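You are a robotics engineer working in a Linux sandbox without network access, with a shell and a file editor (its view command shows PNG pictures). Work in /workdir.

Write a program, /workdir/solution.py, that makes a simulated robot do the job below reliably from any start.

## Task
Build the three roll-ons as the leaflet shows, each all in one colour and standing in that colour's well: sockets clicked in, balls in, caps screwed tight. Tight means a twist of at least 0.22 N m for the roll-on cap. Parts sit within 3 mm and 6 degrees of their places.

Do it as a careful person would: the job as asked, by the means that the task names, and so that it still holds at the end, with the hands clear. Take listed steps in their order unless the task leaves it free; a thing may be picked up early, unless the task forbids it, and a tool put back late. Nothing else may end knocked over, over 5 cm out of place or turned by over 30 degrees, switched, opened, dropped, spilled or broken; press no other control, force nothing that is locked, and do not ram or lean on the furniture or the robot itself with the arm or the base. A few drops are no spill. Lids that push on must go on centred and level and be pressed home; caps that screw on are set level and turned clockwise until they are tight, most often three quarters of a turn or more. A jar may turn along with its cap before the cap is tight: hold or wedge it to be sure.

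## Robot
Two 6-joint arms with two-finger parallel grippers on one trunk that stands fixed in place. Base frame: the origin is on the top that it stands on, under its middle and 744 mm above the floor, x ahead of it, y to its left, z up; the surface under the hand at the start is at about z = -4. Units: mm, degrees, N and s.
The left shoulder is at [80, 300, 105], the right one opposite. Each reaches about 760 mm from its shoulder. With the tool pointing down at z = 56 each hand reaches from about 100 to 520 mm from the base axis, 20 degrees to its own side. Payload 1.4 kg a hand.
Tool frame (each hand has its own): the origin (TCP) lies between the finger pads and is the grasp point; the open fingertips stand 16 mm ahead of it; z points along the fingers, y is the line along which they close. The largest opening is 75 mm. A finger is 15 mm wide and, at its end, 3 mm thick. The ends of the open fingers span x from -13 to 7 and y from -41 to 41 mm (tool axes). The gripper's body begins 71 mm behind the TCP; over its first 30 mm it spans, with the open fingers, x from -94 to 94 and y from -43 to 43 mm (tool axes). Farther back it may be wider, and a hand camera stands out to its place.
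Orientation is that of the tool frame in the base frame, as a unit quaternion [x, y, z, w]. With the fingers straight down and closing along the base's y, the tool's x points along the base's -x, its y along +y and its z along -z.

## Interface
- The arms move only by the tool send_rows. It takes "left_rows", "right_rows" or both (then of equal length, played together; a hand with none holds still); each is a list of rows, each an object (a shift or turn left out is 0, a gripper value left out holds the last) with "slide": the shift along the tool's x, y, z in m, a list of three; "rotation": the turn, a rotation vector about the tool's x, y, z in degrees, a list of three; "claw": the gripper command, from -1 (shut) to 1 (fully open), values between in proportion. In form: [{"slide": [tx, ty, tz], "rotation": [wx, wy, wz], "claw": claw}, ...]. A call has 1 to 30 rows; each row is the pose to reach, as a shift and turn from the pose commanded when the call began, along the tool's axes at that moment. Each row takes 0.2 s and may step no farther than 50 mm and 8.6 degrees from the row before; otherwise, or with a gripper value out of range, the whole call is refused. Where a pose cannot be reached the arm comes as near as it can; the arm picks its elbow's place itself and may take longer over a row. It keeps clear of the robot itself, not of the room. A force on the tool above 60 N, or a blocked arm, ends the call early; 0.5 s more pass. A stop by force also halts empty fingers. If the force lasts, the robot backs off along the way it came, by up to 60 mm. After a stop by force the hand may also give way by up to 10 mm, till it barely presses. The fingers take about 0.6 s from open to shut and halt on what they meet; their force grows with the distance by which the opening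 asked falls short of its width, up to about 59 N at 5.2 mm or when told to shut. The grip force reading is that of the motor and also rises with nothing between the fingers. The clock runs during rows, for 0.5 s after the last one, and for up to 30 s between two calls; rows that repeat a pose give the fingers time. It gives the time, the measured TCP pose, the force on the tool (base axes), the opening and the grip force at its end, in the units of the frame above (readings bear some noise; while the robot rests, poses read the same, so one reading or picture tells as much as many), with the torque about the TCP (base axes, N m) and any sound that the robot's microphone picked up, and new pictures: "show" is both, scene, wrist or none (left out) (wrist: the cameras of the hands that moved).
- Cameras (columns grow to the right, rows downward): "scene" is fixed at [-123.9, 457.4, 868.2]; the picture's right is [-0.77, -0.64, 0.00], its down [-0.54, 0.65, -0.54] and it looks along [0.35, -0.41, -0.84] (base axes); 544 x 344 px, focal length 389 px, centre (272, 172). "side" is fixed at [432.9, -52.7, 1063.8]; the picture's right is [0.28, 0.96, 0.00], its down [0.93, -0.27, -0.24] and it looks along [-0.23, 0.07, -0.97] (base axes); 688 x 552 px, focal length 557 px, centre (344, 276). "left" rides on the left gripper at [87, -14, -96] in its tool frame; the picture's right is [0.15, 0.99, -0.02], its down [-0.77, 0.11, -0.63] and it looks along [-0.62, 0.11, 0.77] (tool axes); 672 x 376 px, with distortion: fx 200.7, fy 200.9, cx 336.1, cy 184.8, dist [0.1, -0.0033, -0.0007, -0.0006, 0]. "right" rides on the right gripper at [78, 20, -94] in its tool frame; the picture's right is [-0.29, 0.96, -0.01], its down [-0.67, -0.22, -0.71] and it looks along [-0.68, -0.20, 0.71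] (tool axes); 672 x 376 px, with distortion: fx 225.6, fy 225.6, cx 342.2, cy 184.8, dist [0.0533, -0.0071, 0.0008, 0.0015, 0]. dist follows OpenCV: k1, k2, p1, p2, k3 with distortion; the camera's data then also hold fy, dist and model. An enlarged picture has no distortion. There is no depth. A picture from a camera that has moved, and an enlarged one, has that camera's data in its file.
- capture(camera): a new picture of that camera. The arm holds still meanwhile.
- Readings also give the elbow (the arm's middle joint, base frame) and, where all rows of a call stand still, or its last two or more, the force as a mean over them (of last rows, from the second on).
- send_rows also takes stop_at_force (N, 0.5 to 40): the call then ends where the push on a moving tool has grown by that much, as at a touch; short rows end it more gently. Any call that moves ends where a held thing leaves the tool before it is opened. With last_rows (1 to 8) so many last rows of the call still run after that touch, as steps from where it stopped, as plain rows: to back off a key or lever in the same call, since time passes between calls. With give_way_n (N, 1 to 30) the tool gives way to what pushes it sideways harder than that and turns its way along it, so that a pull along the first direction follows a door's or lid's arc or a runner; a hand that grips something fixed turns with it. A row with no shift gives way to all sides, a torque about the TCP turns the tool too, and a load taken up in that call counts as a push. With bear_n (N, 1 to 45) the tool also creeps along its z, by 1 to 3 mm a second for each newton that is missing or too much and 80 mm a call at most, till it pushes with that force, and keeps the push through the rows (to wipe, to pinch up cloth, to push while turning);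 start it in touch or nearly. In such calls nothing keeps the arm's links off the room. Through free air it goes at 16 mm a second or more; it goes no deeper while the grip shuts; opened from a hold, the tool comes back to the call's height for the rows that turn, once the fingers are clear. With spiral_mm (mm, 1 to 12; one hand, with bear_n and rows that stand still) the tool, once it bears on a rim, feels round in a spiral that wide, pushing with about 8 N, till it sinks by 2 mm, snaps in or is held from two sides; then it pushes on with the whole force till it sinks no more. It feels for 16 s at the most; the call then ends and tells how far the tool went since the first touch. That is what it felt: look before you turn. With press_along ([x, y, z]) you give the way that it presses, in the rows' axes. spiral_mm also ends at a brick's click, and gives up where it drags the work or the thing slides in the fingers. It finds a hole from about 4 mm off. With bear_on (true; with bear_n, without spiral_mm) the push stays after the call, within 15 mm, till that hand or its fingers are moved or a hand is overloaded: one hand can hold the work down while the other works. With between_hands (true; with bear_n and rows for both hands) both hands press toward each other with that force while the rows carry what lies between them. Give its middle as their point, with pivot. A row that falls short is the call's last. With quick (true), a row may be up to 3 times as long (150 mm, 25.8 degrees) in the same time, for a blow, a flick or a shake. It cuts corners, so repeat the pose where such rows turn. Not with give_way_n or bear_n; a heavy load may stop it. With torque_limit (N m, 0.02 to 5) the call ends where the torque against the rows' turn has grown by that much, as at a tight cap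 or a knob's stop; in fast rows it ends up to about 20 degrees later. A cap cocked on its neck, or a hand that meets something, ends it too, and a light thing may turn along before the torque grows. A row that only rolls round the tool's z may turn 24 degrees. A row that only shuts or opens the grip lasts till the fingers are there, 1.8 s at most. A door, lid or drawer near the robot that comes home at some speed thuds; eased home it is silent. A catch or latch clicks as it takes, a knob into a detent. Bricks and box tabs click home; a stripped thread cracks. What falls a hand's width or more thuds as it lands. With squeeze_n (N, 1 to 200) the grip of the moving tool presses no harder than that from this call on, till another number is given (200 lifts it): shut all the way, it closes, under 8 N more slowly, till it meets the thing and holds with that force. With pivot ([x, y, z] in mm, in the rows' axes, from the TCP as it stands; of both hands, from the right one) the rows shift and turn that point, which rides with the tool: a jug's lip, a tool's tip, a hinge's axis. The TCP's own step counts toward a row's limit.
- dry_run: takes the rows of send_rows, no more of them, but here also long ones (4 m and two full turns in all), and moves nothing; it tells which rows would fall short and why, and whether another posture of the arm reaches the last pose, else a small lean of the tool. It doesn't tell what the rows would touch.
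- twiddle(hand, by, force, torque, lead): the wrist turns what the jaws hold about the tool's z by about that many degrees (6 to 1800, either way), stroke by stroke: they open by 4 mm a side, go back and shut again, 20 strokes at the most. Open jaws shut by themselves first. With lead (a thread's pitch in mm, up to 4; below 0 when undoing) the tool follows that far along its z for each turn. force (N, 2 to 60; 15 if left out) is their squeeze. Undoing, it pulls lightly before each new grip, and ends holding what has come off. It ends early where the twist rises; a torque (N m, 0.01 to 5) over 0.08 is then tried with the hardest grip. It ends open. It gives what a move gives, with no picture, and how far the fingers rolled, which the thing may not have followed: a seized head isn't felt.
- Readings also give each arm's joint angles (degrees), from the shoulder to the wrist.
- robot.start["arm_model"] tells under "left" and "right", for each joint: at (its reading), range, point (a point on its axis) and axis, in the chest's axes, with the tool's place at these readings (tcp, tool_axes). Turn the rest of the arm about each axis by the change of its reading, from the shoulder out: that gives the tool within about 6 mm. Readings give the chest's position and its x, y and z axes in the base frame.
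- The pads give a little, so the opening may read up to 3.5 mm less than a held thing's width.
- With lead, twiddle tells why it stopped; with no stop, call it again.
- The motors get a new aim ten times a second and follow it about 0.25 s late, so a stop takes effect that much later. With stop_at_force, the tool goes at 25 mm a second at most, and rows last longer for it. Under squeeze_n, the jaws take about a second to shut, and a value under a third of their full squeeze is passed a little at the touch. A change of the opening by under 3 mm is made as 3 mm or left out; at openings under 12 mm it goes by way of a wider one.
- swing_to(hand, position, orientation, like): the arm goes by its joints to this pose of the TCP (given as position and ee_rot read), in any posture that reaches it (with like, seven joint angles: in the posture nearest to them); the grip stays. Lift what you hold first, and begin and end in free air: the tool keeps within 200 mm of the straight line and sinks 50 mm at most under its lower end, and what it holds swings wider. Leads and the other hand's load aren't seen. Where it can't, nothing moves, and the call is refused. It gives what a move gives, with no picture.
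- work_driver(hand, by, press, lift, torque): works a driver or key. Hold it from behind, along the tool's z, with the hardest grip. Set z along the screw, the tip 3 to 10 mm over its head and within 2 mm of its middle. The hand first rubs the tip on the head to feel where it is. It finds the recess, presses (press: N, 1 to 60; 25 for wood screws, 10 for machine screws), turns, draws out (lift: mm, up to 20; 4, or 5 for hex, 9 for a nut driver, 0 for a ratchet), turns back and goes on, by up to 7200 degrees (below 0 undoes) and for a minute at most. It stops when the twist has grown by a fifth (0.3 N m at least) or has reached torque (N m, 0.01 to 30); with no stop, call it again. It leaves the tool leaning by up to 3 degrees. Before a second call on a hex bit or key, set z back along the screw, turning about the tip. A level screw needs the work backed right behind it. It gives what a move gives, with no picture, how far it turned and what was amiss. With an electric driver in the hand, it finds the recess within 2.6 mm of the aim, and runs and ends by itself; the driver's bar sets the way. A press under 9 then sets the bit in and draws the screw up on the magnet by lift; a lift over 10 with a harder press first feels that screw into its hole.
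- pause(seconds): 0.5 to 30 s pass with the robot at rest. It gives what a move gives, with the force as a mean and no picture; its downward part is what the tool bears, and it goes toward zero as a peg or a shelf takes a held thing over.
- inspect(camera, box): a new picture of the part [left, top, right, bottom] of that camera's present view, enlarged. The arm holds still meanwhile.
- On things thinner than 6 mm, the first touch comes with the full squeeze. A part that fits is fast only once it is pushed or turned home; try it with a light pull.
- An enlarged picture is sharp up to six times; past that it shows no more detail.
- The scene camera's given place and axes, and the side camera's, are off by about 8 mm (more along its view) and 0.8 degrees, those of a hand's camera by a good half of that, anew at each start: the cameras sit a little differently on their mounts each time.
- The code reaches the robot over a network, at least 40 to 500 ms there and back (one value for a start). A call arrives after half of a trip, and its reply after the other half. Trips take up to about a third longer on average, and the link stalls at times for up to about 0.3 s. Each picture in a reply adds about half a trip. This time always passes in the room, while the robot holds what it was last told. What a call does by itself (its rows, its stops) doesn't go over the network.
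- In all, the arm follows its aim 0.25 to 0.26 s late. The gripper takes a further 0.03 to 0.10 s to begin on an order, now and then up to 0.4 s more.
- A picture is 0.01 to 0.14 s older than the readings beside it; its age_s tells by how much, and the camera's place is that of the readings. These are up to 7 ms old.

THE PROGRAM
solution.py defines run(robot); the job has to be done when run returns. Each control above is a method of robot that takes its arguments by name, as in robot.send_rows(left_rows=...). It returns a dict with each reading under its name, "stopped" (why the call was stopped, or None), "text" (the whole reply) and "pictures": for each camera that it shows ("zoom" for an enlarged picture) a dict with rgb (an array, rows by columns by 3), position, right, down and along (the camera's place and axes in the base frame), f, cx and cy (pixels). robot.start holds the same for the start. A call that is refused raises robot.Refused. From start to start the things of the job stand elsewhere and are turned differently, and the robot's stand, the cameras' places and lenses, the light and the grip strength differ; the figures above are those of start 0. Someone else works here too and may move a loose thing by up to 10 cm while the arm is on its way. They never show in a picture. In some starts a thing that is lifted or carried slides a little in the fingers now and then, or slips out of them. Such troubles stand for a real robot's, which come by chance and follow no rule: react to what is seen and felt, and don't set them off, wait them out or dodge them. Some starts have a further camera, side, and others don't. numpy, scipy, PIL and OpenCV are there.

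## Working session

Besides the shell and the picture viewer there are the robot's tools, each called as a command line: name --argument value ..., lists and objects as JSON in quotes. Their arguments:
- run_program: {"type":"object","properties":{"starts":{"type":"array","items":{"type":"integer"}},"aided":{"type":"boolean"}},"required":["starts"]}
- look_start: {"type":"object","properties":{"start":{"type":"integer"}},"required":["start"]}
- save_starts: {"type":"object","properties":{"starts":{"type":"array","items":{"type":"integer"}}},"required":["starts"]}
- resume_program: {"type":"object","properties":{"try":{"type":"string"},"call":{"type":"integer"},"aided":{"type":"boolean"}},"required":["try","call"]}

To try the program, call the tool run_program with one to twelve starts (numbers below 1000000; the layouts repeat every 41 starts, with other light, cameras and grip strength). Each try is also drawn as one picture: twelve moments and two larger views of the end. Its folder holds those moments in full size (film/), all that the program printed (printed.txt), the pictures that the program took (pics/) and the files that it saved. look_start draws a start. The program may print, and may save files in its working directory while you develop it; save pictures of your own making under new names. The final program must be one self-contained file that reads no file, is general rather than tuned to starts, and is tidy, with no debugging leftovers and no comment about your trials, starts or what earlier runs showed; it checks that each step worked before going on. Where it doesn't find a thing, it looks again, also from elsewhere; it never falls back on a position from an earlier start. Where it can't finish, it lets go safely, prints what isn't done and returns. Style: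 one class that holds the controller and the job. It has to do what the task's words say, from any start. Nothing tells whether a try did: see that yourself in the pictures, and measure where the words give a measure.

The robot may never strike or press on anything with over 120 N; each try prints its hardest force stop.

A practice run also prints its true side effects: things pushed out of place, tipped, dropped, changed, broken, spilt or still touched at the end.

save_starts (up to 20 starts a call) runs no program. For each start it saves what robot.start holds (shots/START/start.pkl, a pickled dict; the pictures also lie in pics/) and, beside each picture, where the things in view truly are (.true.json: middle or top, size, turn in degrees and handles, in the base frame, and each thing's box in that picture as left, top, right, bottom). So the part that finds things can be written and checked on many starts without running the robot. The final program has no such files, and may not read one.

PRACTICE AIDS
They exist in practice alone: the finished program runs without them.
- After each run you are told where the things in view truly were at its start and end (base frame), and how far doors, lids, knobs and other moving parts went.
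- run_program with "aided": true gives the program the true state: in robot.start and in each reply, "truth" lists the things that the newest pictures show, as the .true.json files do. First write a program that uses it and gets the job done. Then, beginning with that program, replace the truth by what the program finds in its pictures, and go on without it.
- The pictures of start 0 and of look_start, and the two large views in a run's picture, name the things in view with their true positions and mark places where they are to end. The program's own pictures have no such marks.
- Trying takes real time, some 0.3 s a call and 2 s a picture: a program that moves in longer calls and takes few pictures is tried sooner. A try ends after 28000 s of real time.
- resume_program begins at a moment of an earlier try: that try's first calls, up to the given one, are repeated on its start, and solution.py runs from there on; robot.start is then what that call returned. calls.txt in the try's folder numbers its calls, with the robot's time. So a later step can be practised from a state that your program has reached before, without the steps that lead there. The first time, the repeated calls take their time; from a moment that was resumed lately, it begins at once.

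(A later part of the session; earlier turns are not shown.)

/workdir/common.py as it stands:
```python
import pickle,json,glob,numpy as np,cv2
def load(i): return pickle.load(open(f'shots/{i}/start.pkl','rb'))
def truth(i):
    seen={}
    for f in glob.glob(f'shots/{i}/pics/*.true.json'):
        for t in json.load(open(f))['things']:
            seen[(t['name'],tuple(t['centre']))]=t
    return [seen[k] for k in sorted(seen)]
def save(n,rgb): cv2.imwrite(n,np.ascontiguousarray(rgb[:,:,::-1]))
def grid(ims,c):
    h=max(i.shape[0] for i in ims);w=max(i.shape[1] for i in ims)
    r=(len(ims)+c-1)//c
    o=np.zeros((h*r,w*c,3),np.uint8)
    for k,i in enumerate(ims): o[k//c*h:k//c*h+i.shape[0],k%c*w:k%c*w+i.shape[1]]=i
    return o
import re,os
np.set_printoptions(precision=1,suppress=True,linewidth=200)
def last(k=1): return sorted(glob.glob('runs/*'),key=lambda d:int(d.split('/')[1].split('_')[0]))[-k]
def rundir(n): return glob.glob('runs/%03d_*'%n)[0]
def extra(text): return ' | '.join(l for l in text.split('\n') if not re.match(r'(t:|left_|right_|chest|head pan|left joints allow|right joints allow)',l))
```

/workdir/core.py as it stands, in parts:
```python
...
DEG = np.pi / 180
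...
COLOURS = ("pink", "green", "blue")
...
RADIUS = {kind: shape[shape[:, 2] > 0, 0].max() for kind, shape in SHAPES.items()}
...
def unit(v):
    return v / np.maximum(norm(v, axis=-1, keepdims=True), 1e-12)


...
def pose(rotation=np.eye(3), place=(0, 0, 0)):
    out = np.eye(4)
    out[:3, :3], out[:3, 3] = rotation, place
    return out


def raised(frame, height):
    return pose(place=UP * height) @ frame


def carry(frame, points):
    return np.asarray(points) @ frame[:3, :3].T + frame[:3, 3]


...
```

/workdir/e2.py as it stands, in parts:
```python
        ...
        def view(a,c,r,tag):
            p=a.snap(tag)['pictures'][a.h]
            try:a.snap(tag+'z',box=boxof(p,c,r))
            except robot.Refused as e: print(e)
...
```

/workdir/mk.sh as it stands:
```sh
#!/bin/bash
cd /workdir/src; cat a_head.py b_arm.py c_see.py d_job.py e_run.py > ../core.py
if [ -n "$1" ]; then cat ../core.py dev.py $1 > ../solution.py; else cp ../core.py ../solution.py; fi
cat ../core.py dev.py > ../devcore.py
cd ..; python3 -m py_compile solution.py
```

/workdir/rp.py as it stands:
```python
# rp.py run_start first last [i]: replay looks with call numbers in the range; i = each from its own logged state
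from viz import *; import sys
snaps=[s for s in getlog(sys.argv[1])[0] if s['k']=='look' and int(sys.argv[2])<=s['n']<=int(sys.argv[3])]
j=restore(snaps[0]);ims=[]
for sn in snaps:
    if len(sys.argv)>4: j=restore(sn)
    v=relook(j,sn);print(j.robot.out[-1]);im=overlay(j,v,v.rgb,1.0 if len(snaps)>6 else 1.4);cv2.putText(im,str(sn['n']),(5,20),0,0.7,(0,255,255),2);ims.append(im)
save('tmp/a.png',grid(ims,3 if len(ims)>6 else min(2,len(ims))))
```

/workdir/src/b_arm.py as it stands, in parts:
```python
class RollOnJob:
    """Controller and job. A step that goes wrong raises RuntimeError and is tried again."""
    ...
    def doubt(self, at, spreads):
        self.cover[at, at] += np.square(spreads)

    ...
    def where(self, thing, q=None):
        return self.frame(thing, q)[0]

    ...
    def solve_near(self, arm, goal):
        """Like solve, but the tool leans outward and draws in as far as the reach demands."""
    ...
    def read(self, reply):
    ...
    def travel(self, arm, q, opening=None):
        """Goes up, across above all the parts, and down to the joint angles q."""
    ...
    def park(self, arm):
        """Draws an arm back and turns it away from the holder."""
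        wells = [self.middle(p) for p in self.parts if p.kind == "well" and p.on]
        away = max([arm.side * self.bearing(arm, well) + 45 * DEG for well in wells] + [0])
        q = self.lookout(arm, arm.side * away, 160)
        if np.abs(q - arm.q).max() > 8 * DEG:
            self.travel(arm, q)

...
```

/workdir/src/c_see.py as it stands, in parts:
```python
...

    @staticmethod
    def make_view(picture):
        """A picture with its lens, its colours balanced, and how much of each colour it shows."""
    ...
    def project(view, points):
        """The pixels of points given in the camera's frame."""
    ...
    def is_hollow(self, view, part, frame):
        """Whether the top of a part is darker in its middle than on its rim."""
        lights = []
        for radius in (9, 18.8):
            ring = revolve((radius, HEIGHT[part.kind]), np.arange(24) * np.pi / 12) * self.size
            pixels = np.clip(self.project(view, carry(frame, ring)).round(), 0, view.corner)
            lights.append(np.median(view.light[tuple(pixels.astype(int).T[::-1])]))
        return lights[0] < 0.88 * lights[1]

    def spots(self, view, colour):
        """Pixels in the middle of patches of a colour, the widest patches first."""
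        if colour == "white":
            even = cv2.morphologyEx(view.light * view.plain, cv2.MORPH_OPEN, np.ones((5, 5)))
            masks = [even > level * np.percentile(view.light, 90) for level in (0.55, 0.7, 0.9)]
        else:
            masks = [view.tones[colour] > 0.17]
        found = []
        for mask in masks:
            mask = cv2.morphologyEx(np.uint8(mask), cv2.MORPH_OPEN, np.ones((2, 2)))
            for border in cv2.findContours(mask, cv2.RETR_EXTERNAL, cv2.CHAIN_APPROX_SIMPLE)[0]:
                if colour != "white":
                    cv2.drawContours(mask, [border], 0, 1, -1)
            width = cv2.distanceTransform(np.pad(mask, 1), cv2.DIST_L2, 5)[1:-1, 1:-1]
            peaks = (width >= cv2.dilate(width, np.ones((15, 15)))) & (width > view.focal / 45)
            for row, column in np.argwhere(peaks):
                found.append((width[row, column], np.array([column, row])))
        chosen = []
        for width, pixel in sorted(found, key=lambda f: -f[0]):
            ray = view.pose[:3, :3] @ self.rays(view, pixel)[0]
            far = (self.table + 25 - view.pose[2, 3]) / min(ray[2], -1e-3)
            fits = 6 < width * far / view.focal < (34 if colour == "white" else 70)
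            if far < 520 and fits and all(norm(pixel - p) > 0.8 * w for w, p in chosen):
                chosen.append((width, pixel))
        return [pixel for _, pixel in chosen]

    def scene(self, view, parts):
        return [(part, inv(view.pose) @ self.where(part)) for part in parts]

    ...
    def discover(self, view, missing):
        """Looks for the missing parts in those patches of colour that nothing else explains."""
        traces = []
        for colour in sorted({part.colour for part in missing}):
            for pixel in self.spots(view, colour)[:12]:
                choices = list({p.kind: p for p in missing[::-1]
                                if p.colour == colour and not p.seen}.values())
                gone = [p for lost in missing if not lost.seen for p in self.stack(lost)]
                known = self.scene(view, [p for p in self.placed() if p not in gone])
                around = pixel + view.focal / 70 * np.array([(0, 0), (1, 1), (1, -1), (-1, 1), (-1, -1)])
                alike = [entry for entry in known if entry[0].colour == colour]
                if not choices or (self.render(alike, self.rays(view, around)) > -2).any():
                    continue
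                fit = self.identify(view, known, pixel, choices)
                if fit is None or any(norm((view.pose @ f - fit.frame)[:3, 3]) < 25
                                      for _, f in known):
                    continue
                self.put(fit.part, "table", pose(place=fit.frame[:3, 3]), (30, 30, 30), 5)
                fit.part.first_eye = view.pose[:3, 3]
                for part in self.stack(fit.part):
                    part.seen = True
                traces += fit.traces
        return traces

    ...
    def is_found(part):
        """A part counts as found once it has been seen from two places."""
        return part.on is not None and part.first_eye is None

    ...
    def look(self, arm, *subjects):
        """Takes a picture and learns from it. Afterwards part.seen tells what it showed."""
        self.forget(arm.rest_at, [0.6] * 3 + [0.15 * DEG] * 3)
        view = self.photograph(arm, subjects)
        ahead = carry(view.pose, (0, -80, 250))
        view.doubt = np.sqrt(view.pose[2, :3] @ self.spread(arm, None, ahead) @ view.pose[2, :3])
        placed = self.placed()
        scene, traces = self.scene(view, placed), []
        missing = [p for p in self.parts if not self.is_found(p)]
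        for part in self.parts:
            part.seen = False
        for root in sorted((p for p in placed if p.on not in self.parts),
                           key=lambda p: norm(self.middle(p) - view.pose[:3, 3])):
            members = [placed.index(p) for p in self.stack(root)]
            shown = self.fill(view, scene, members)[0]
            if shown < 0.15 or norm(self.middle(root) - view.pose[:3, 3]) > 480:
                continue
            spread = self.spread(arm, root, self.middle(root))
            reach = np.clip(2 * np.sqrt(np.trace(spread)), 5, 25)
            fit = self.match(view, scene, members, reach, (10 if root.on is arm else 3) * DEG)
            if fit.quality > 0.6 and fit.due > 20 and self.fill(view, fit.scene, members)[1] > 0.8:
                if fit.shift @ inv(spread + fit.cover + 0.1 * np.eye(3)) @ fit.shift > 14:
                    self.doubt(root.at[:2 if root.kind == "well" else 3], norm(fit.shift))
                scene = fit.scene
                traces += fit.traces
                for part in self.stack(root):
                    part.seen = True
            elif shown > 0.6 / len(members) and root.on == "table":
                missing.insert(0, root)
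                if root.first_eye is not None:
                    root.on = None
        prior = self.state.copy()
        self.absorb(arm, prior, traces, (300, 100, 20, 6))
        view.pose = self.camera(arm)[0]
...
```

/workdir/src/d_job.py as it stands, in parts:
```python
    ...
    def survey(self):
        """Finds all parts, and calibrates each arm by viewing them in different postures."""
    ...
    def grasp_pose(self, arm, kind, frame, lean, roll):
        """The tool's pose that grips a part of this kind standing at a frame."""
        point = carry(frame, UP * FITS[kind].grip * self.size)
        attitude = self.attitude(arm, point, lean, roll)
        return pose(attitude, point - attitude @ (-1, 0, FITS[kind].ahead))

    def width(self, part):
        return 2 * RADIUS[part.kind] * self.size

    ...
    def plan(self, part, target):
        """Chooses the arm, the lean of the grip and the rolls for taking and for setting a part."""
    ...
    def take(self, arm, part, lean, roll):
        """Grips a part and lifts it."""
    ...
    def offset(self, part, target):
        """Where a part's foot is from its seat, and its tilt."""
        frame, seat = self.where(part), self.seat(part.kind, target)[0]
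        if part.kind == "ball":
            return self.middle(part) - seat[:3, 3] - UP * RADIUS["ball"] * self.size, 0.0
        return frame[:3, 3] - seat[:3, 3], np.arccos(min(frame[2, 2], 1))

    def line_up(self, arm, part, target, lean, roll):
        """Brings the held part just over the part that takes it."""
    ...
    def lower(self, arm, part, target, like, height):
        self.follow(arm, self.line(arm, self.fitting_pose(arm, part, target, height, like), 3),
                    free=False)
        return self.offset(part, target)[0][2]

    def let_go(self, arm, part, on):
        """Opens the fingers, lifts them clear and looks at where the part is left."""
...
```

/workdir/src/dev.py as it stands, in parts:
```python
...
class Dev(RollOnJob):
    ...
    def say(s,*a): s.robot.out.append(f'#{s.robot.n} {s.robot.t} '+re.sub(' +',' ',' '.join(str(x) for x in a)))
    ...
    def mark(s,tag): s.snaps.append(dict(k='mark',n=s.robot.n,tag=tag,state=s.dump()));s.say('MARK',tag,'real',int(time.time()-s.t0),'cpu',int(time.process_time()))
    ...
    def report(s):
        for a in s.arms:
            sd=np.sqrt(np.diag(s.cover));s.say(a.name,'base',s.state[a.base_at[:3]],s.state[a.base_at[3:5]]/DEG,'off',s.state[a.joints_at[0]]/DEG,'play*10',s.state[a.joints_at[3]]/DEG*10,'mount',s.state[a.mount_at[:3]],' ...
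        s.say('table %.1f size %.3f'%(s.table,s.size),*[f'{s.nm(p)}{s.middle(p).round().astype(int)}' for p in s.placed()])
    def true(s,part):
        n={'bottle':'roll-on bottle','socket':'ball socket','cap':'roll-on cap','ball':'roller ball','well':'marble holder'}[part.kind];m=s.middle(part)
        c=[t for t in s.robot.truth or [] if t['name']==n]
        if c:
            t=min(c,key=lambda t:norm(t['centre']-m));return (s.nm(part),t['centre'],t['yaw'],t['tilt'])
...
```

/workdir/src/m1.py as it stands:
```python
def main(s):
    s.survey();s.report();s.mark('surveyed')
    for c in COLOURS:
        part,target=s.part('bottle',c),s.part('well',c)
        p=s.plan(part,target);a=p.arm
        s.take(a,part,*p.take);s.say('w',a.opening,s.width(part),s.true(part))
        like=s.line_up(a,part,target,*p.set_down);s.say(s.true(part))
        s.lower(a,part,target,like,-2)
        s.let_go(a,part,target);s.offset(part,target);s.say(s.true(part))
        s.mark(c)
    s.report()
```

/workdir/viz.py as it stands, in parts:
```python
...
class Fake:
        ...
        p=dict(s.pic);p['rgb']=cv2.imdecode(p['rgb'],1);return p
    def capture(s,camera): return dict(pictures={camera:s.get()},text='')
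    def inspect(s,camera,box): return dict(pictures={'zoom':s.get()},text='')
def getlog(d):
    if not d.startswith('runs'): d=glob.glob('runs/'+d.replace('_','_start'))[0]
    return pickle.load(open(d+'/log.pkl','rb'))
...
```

View /workdir/tmp/a.png

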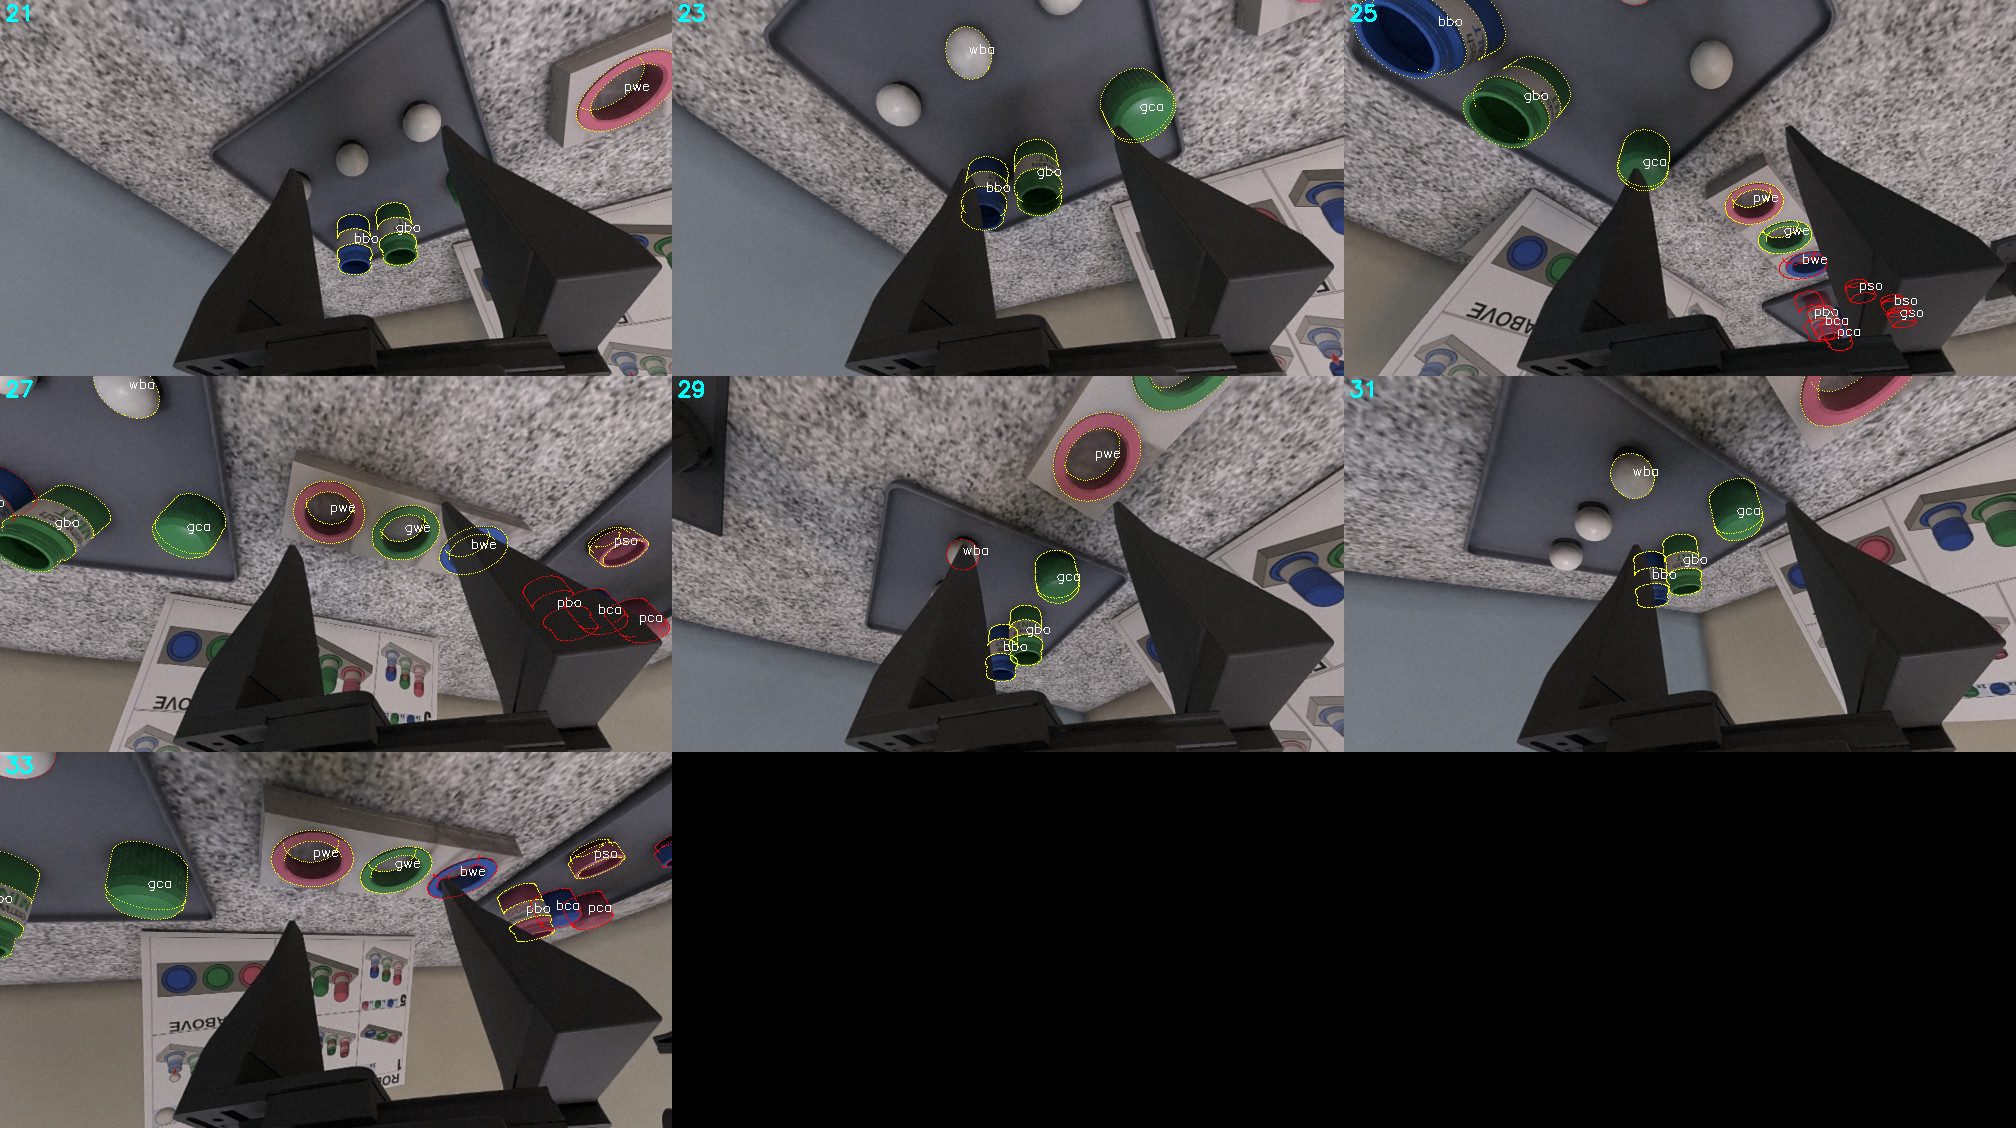

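```bash
cd /workdir && python3 - <<'E'
p='src/c_see.py';s=open(p).read()
a=s.index('    def spots(self, view, colour):');b=s.index('    def scene(self, view, parts):')
s=s[:a]+'''    def ball_scores(self, view, pixels, far):
        """How much brighter a ball at each pixel and distance would be than what is round it."""
        even = np.log(cv2.morphologyEx(view.image.min(2), cv2.MORPH_OPEN, np.ones((5, 5))) + 10)
        rays = self.rays(view, pixels)
        first = unit(np.cross(rays, (0, 1, 0)))
        steps = []
        for angle in np.arange(12) * np.pi / 6:
            arm = (np.cos(angle) * first + np.sin(angle) * np.cross(rays, first)) * RADIUS["ball"]
            inner, outer = (self.sample(view, even, rays * far[:, None] + arm * self.size * share)
                            for share in (0.6, 1.3))
            steps.append(inner - outer)
        return np.sort(steps, 0)[1:7].mean(0)

    def spots(self, view, colour):
        """Pixels in the middle of patches that may be parts of a colour, the likeliest first."""
        rows, columns = np.mgrid[:view.corner[1] + 1:3, :view.corner[0] + 1:3]
        pixels = np.c_[columns.ravel(), rows.ravel()]
        fall = np.minimum(self.rays(view, pixels) @ view.pose[2, :3], -1e-3)
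        far = (self.table + 22 - view.pose[2, 3]) / fall
        if colour == "white":
            scores = self.ball_scores(view, pixels, far) - 0.12
        else:
            mask = np.uint8(view.tones[colour] > 0.17)
            mask = cv2.morphologyEx(mask, cv2.MORPH_OPEN, np.ones((2, 2)))
            borders = cv2.findContours(mask, cv2.RETR_EXTERNAL, cv2.CHAIN_APPROX_SIMPLE)[0]
            cv2.drawContours(mask, borders, -1, 1, -1)
            widths = cv2.distanceTransform(np.pad(mask, 1), cv2.DIST_L2, 5)[1:-1:3, 1:-1:3]
            scores = widths.ravel() * far / view.focal - 6
        scores = np.float32(scores * (far < 520)).reshape(rows.shape)
        peaks = np.flatnonzero((scores > 0) & (scores >= cv2.dilate(scores, np.ones((7, 7)))))
        return pixels[peaks[np.argsort(-scores.ravel()[peaks])]]

'''+s[b:]
s=s.replace('''    @staticmethod
    def rays(view, pixels):''','''    def sample(self, view, layer, points):
        column, row = np.clip(self.project(view, points).round(), 0, view.corner).astype(int).T
        return layer[row, column]

    @staticmethod
    def rays(view, pixels):''')
s=s.replace('''            pixels = np.clip(self.project(view, carry(frame, ring)).round(), 0, view.corner)
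            lights.append(np.median(view.light[tuple(pixels.astype(int).T[::-1])]))
''','''            lights.append(np.median(self.sample(view, view.light, carry(frame, ring))))
''')
s=s.replace('''        missing = [p for p in self.parts if not self.is_found(p)]
''','''        missing = sorted((p for p in self.parts if not self.is_found(p)), key=lambda p: bool(p.on))
''')
s=s.replace("self.spots(view, colour)[:12]","self.spots(view, colour)[:10]")
open(p,'w').write(s)
E
./mk.sh m1.py; python3 rp.py 010_5 0 33 | cut -d'|' -f1; python3 rp.py 010_8 0 33| cut -d'|' -f1
```

```text
#6 0 look l f217 bwe+ bbo+ pso+ pca+ bca+ 
#8 0 look l f217 pbo+ pca(17) bca(11) 
#10 0 look l f217 bwe(3) pbo(2) pso(2) bca 
#12 0 look l f217 gwe+ bwe pbo pso bca 
#14 0 look l f217 bwe(2) pbo pso 
#16 0 look l f217 pbo(3) pso(3) gso+ bso+ pca(3) bca(3) 
#18 0 look l f217 gwe bwe pbo 
#21 0 look r f256 pwe+ gbo+ bbo+ wba+ wba+ 
#23 0 look r f256 gbo(12) bbo(12) wba(7) wba+ gca+ 
#25 0 look r f256 pwe(5) gwe(3) bwe(3) gbo(4) bbo(3) wba(5) gca(6) 
#27 0 look r f256 pwe gwe(2) bwe gbo pso wba gca 
#29 0 look r f256 pwe gwe gbo bbo gca 
#31 0 look r f256 pwe gbo bbo wba wba wba(2) gca 
#33 0 look r f256 pwe gwe pbo gbo pso wba gca 
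#6 0 look l f237 bwe+ pbo+ pso+ gso+ bca+ 
#8 0 look l f237 bwe(19) pbo(14) gbo+ bca(21) 
#10 0 look l f237 gwe+ bwe(4) pbo(3) gso(29) bca(3) 
#12 0 look l f237 pwe+ gwe bwe pbo wba+ wba+ bca 
#14 0 look l f237 gwe bwe pso(2) bso+ bca 
#16 0 look l f237 bwe(3) pbo(3) gbo(3) pso(3) bso(7) bca(3) 
#18 0 look l f237 pwe gwe bwe pca+ gca+ bca 
#21 0 look r f220 pwe(3) bbo+ wba+ wba?56 wba+ gca(4) 
#23 0 look r f220 bbo(7) pca(3) gca 
#25 0 look r f220 pwe(2) gwe(2) bwe(2) bbo(4) wba(4) wba(7) pca(3) gca(3) 
#27 0 look r f220 pwe gwe bwe bbo gso?34 wba pca gca 
#29 0 look r f220 pwe wba wba(4) wba pca gca 
#31 0 look r f220 bbo wba wba wba pca gca 
#33 0 look r f220 pwe gwe bwe gso(4) pca bca 
```

```bash
cd /workdir && python3 rp.py 010_8 0 16 >/dev/null
```

```text
(no output)
```

View /workdir/tmp/a.png

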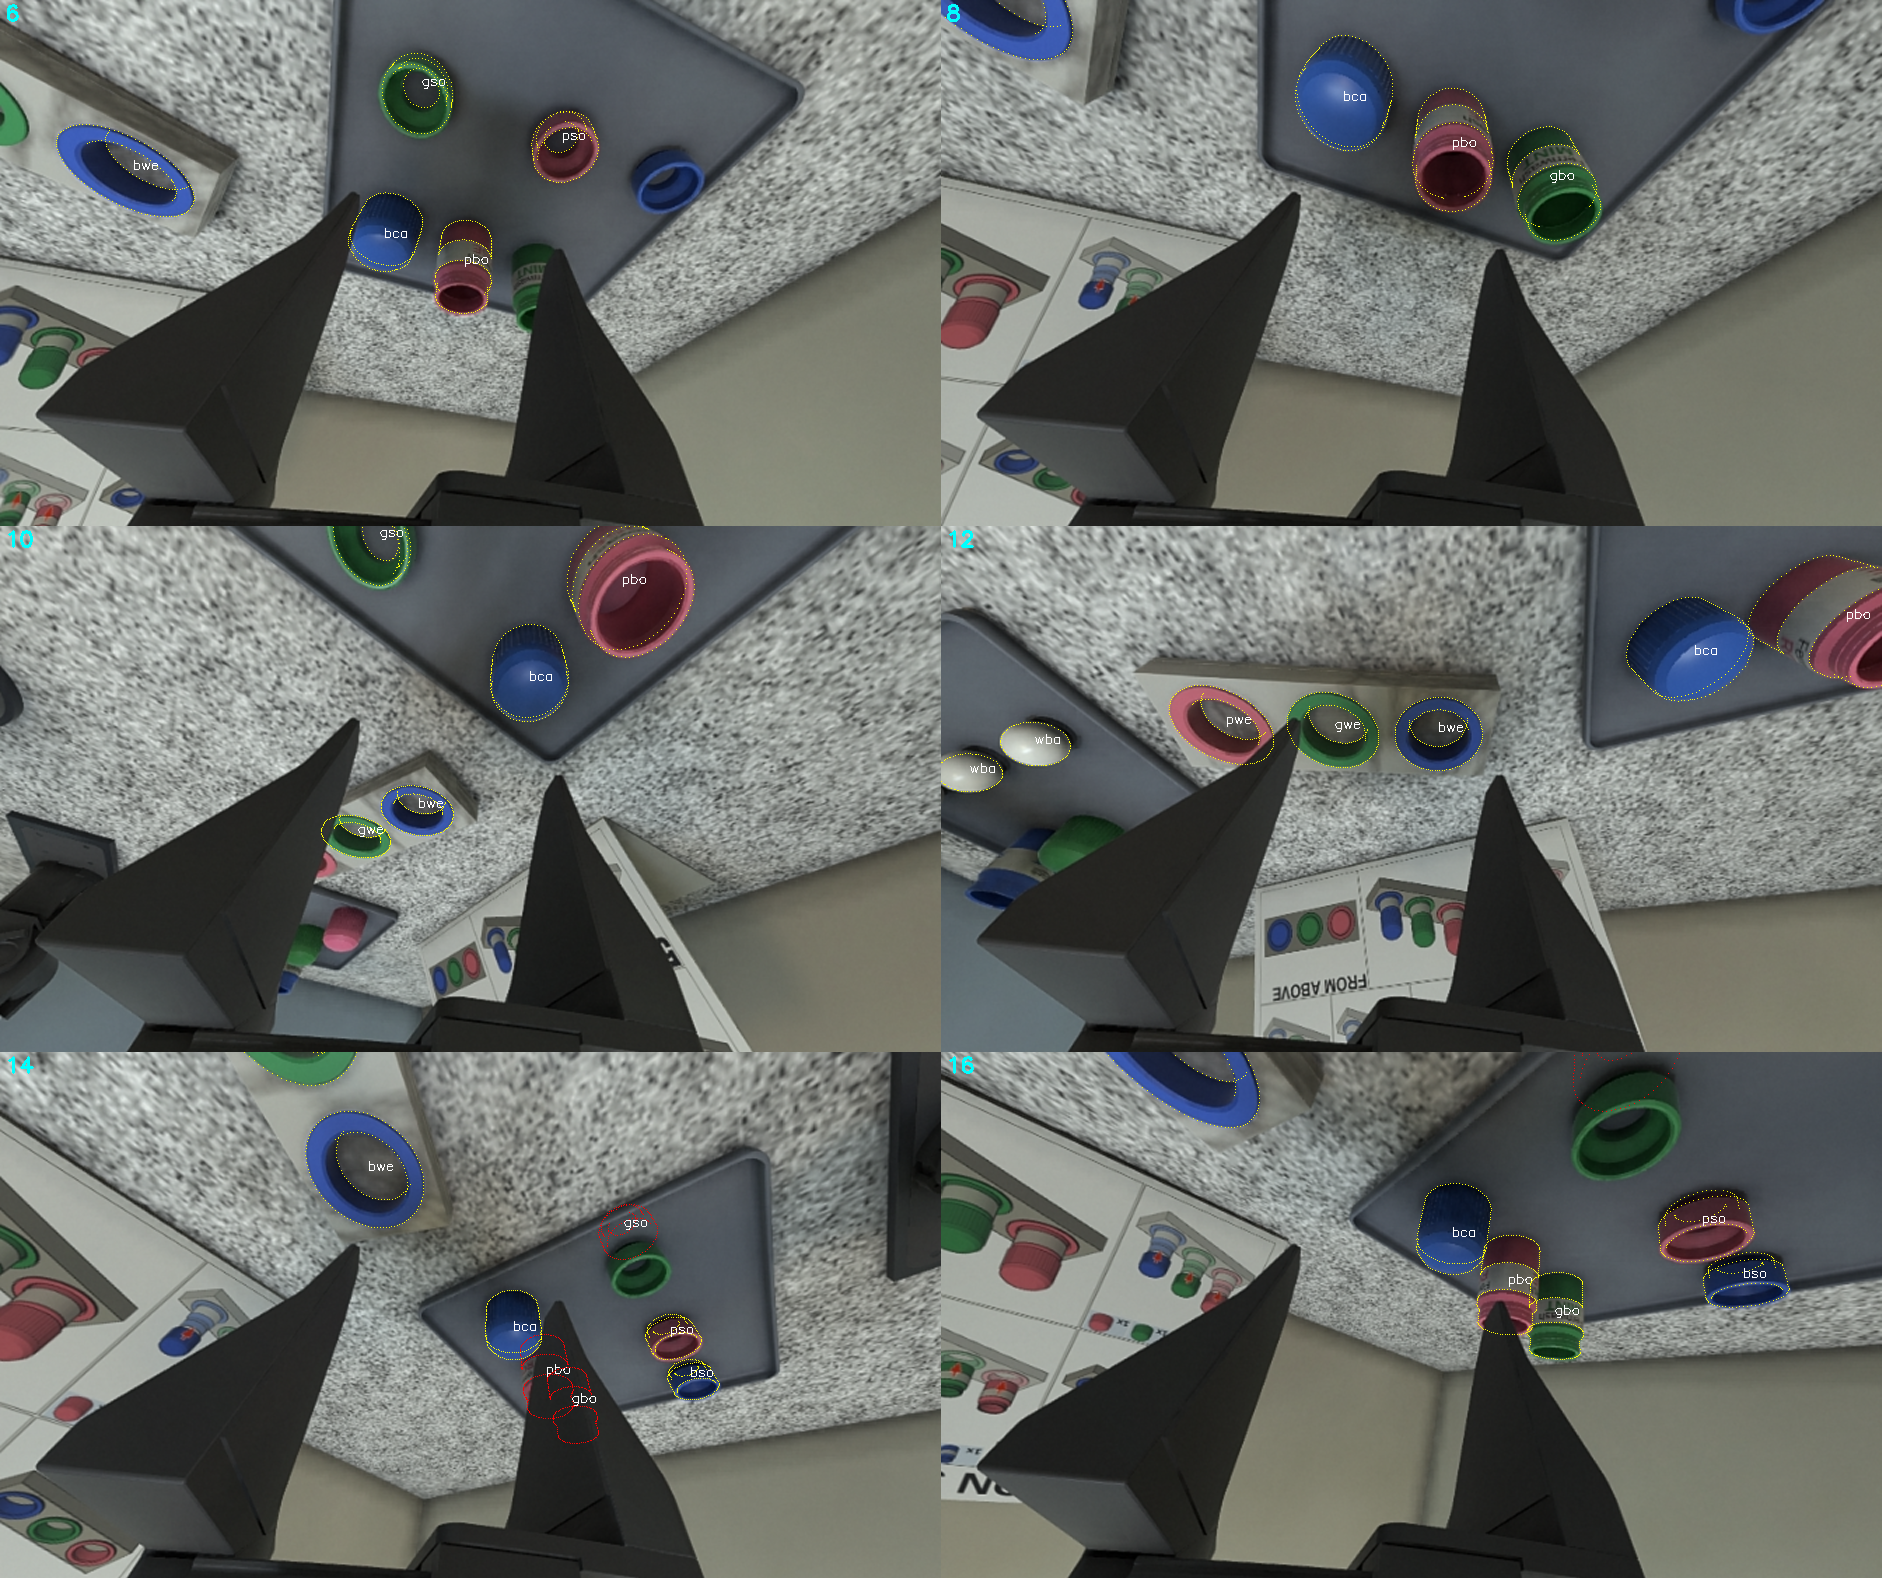

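```bash
cd /workdir && python3 - <<'E'
p='src/c_see.py';s=open(p).read()
s=s.replace('''                if fit.shift @ inv(spread + fit.cover + 0.1 * np.eye(3)) @ fit.shift > 14:
                    self.doubt(root.at[:2 if root.kind == "well" else 3], norm(fit.shift))
''','''                if fit.shift @ inv(spread + fit.cover + 0.1 * np.eye(3)) @ fit.shift > 14:
                    if shown < 0.6 / len(members):
                        continue
                    self.doubt(root.at[:2 if root.on == "table" else 3], norm(fit.shift))
''')
open(p,'w').write(s)
E
cat > src/m1.py <<'E'
def main(s):
    s.survey();s.report();s.mark('surveyed')
    for c in COLOURS:
        part,target=s.part('bottle',c),s.part('well',c)
        for k in range(3):
            try:
                p=s.plan(part,target);a=p.arm
                s.take(a,part,*p.take);s.say('w',a.opening,s.width(part),s.true(part));break
            except RuntimeError as e: s.say('ERR',e)
        for k in range(3):
            try: like=s.line_up(a,part,target,*p.set_down);s.say(s.true(part));break
            except RuntimeError as e: s.say('ERR',e)
        s.lower(a,part,target,like,-2)
        s.let_go(a,part,target);s.offset(part,target);s.say(s.true(part))
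        s.mark(c)
    s.report()
    a=s.arms[0];s.park(s.arms[1])
    for c in COLOURS:
        part=s.part('socket',c)
        for lean,roll,h,dx in ((0,0,60,80),(0,0,70,0),(0,60,70,0)):
            g=raised(s.grasp_pose(a,'socket',s.where(part),lean*DEG,roll*DEG),h);g[0,3]+=dx
            s.travel(a,s.solve_near(a,g),75);s.look(a,part)
E
./mk.sh m1.py
```

```text
(no output)
```

run_program --starts '[5]' --aided true

```text
start 5: the program ran to its end; ended at 119 s after 63 calls; force stops 0; side effects: none; picture: runs/011_start5/film.png
truly, at the start (base frame, mm): marble holder middle [341.0, -21.0, 13.0], turned 95.0 degrees; roll-on bottle middle [363.0, 214.0, 38.0], turned -3.0 degrees; roller ball middle [312.0, -259.0, 20.0], turned 29.0 degrees; roll-on bottle middle [449.0, -322.0, 38.0], turned -147.0 degrees; roller ball middle [327.0, -335.0, 20.0], turned -22.0 degrees; roll-on bottle middle [449.0, -381.0, 38.0], turned -178.0 degrees; roller ball middle [342.0, -411.0, 20.0], turned -71.0 degrees; ball socket middle [276.0, 207.0, 15.0], turned -83.0 degrees; roll-on cap middle [353.0, 364.0, 27.0], turned 103.0 degrees; ball socket middle [227.0, 366.0, 15.0], turned 126.0 degrees; roll-on cap middle [416.0, -220.0, 27.0], turned 14.0 degrees; ball socket middle [230.0, 300.0, 15.0], turned -88.0 degrees; roll-on cap middle [360.0, 291.0, 27.0], turned -96.0 degrees; parts tray middle [384.0, -324.0, 6.0], turned -79.0 degrees; parts tray middle [307.0, 293.0, 6.0], turned -83.0 degrees; roll-on set leaflet middle [641.0, -36.0, 131.0], turned -85.0 degrees
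truly, at the end (base frame, mm): marble holder middle [341.0, -21.0, 13.0], turned 95.0 degrees; roll-on bottle middle [363.0, 214.0, 38.0], turned -3.0 degrees; roller ball middle [312.0, -259.0, 20.0], turned 29.0 degrees; roll-on bottle middle [449.0, -322.0, 38.0], turned -147.0 degrees; roller ball middle [327.0, -335.0, 20.0], turned -22.0 degrees; roll-on bottle middle [449.0, -381.0, 38.0], turned -178.0 degrees; roller ball middle [342.0, -411.0, 20.0], turned -71.0 degrees; ball socket middle [276.0, 207.0, 15.0], turned -83.0 degrees; roll-on cap middle [353.0, 364.0, 27.0], turned 103.0 degrees; ball socket middle [227.0, 366.0, 15.0], turned 126.0 degrees; roll-on cap middle [416.0, -220.0, 27.0], turned 14.0 degrees; ball socket middle [230.0, 300.0, 15.0], turned -88.0 degrees; roll-on cap middle [360.0, 291.0, 27.0], turned -96.0 degrees; parts tray middle [307.0, 293.0, 6.0], turned -83.0 degrees; parts tray middle [384.0, -324.0, 6.0], turned -79.0 degrees
```

```bash
cd /workdir && tail -n +17 runs/011_start5/out.txt | cut -c1-260
```

```text
#42 77.3 look l f217 pca | unseen [] rest [ 0.3 -0. -0.3] s0.993 0.1s
#45 82.6 look r f256 gbo bbo wba | unseen [] rest [ 0.3 -0. -0.2] s0.992 0.2s
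#48 88.5 look l f217 pwe gwe bwe pbo gca | unseen [] rest [-0. -0. -0.] s0.992 0.2s
#51 95.7 look r f256 pwe gwe bwe pbo wba gca | unseen [] rest [-0.1 -0. 0.4] s0.992 0.3s
#54 101.8 look l f217 pbo pca bca | unseen [] rest [-0.2 0.4 0.2] s0.992 0.2s
#57 106.8 look r f256 pwe gbo bbo wba wba wba gca | unseen [] rest [ 0.5 -0.2 -0.1] s0.992 0.3s
#59 112.5 TEXT the left forearm leant on something, up to 45 N | hardest press of base, trunk or arm so far: 45 N
#60 112.5 look l f217 pca(5) | unseen [] rest [ 0. -0. 0.1] s0.992 0.1s
#61 115.8 TEXT the left forearm leant on something, up to 44 N | hardest press of base, trunk or arm so far: 45 N
#62 118.2 TEXT the right forearm leant on something, up to 85 N | hardest press of base, trunk or arm so far: 45 N | stops so far: 1 | stopped in row 8 (right hand): the arm was blocked; the commanded pose is now the measured one
#63 119.2 TEXT hardest press of base, trunk or arm so far: 45 N | stops so far: 1
#63 119.2 ('surveyed')
 ~~~~~~~~^^
 File "solution.py", line 919, in survey
 self.search(self.parts)
 ~~~~~~~~~~~^^^^^^^^^^^^
 File "solution.py", line 932, in search
 self.travel(arm, self.lookout(arm, bearing, distance))
 ~~~~~~~~~~~^^^^^^^^^^^^^^^^^^^^^^^^^^^^^^^^^^^^^^^^^^^
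 File "solution.py", line 508, in travel
 self.follow(arm, out[1:] + back[::-1])
 ~~~~~~~~~~~^^^^^^^^^^^^^^^^^^^^^^^^^^^
 File "solution.py", line 1164, in follow
 q0=arm.q.copy();super().follow(arm,path,*a,**k)
 ~~~~~~~~~~~~~~^^^^^^^^^^^^^^^^^
 File "solution.py", line 443, in follow
 self.command(arm, aims + aims[-1:])
 ~~~~~~~~~~~~^^^^^^^^^^^^^^^^^^^^^^^
 File "solution.py", line 433, in command
 raise RuntimeError(reply["stopped"] or "the arm fell short")
RuntimeError: stopped in row 8 (right hand): the arm was blocked; the commanded pose is now the measured one

#63 119.2 MARK end real 77 cpu 9
```

```bash
cd /workdir && head -17 runs/011_start5/out.txt | cut -d'|' -f1; python3 - <<'E'
from viz import *
sn,mv=getlog('011_5')
for m in mv[-6:]: print(m['n'],m['arm'],m['q0']/DEG,m['goal']/DEG,m['q']/DEG)
E
```

```text
#6 7.6 look l f217 bwe+ bbo+ pso+ pca+ bca+ 
#8 10.8 look l f217 pbo+ pca(17) bca(11) 
#10 15.5 look l f217 gwe+ bwe pbo pso bca 
#12 19.3 look l f217 gwe bwe pbo pso bca 
#14 23.9 look l f217 bwe pbo pso 
#16 27.2 look l f217 pbo(4) pso(4) gso+ bso+ pca(4) bca(4) 
#18 31.6 look l f217 bwe pbo 
#21 36.9 look r f256 pwe+ gbo+ bbo+ wba+ wba+ 
#23 39.9 look r f256 gbo(13) bbo(13) wba(6) wba+ gca+ 
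#25 44.5 look r f256 pwe(6) gwe(3) bwe(2) gbo(4) bbo(4) wba(6) gca(6) 
#27 48.2 look r f256 pwe gwe bwe gbo pso wba gca 
#29 53.0 look r f256 pwe gwe gbo bbo gca 
#31 56.0 look r f256 pwe gbo bbo wba wba wba gca 
#33 60.2 look r f256 pwe gwe bwe pbo gbo pso gca 
#36 66.5 look l f217 pwe gwe bwe pbo pso pca bca 
#39 72.1 look r f256 pwe gwe bwe gbo bbo wba wba wba gca 
#42 77.3 look l f217 pca 
53 left [ -3.7 -15.  109.8  83.3  91.   -1.4] [ 0.1 12.5 83.1 81.8 90.9 -0.8] [ 0.1 12.6 82.7 81.7 91.  -0.7]
55 left [ 0.1 12.6 82.7 81.7 91.  -0.7] [ -3.3 -15.2 110.1  83.1  90.9  -1. ] [ -3.1 -15.3 110.4  83.4  90.9  -1. ]
56 right [ -8.8 -13.4 109.   85.3  90.8  -1.5] [ 0.1 15.1 80.5 85.9 90.4 -3.4] [-0.3 15.3 80.2 87.1 90.5 -4.2]
58 right [-0.3 15.3 80.2 87.1 90.5 -4.2] [ -9.  -13.4 109.3  85.6  90.3  -2.7] [ -8.9 -13.9 110.2  84.9  90.2  -2.8]
59 left [ -3.1 -15.3 110.4  83.4  90.9  -1. ] [-50.4  13.3  81.4  82.3  91.8  -1.3] [-44.7  10.8  82.5  87.4  91.9  -1.9]
61 left [-44.7  10.8  82.5  87.4  91.9  -1.9] [ -3.7 -15.3 110.   83.1  91.   -1. ] [ -4.2 -14.8 109.6  82.2  90.8  -0.3]
```

View /workdir/runs/011_start5/film.png

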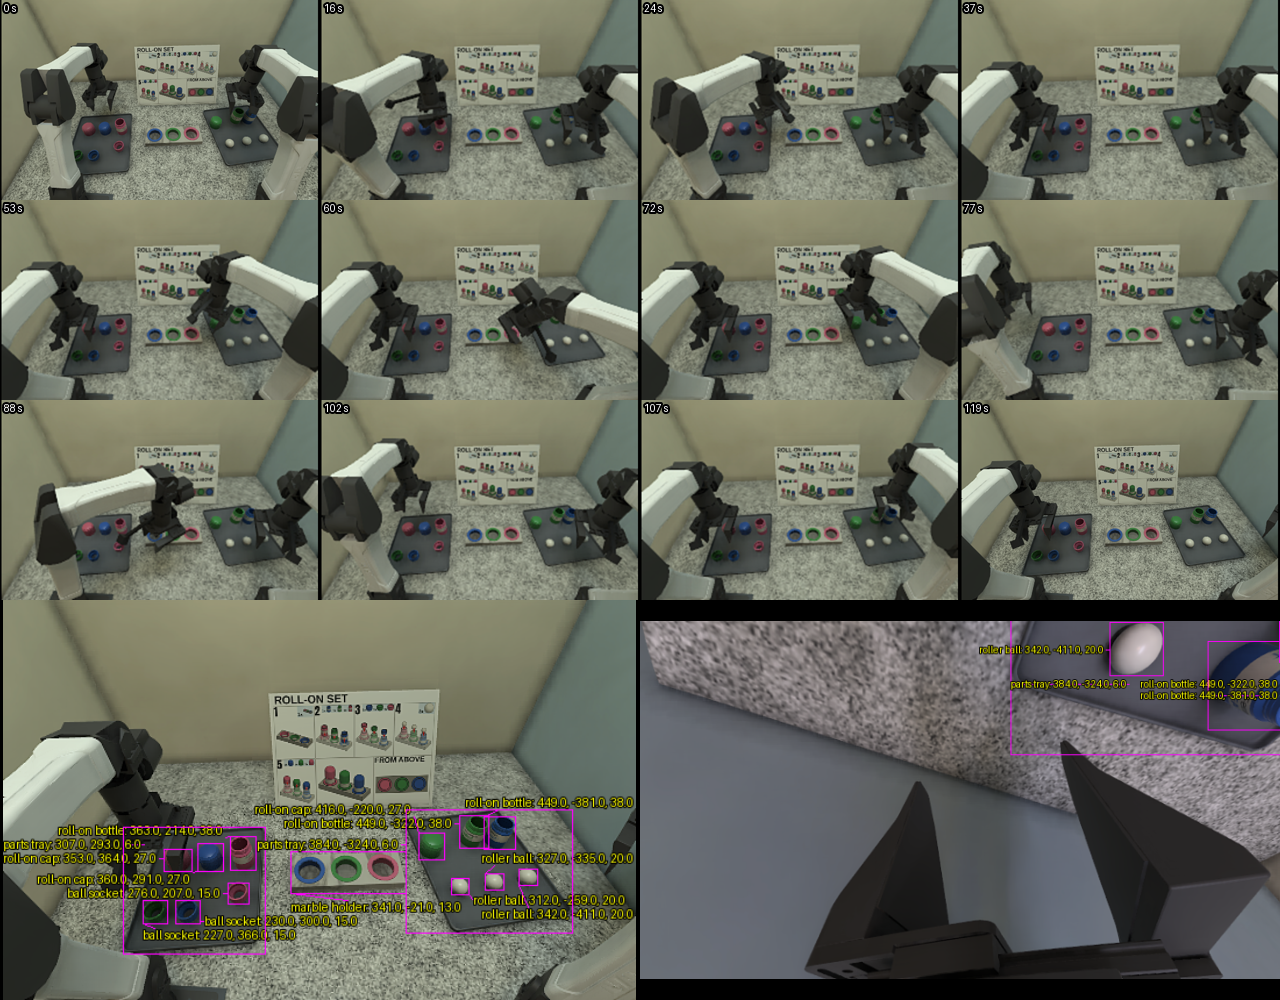

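```bash
cd /workdir && cat > t3.py <<'E'
from viz import *; import sys
ims=[]
xs=np.arange(1000,-300,-4.);ys=np.arange(1000,-1000,-4.)
X,Y=np.meshgrid(xs,ys,indexing='ij')
for i in map(int,sys.argv[1:]):
    st=load(i);out=np.zeros(X.shape+(3,),np.uint8);T=truth(i);tz=[t['foot_top_z'][0] for t in T if 'holder' in t['name']][0]
    for c in ('left','right','scene','side'):
        if c not in st['pictures']: continue
        p=st['pictures'][c];v=RollOnJob.make_view(p)
        P=carry(inv(v.pose),np.c_[X.ravel(),Y.ravel(),X.ravel()*0+tz]);px=RollOnJob.project(v,P)
        ok=((px>0)&(px<v.corner)).all(1)&(P[:,2]>1)
        im=cv2.remap(p['rgb'],np.float32(px).reshape(X.shape+(2,)),None,cv2.INTER_LINEAR)
        out[ok.reshape(X.shape)]=im[ok.reshape(X.shape)]
    for y in (-600,600): out[::6,int((1000-y)/4)]=(255,255,0)
    out[int((1000-700)/4),::6]=(255,255,0)
    for y in (-300,300): cv2.circle(out,(int((1000-y)/4),int(940/4)),5,(255,0,0),-1)
    cv2.putText(out,str(i),(5,20),0,0.7,(0,255,255),2);ims.append(out)
save('tmp/a.png',grid(ims,4))
E
python3 t3.py 0 1 2 3 4 5 6 7 8 9 10 11 26 29 16 23 27 33 36 37
```

```text
(no output)
```

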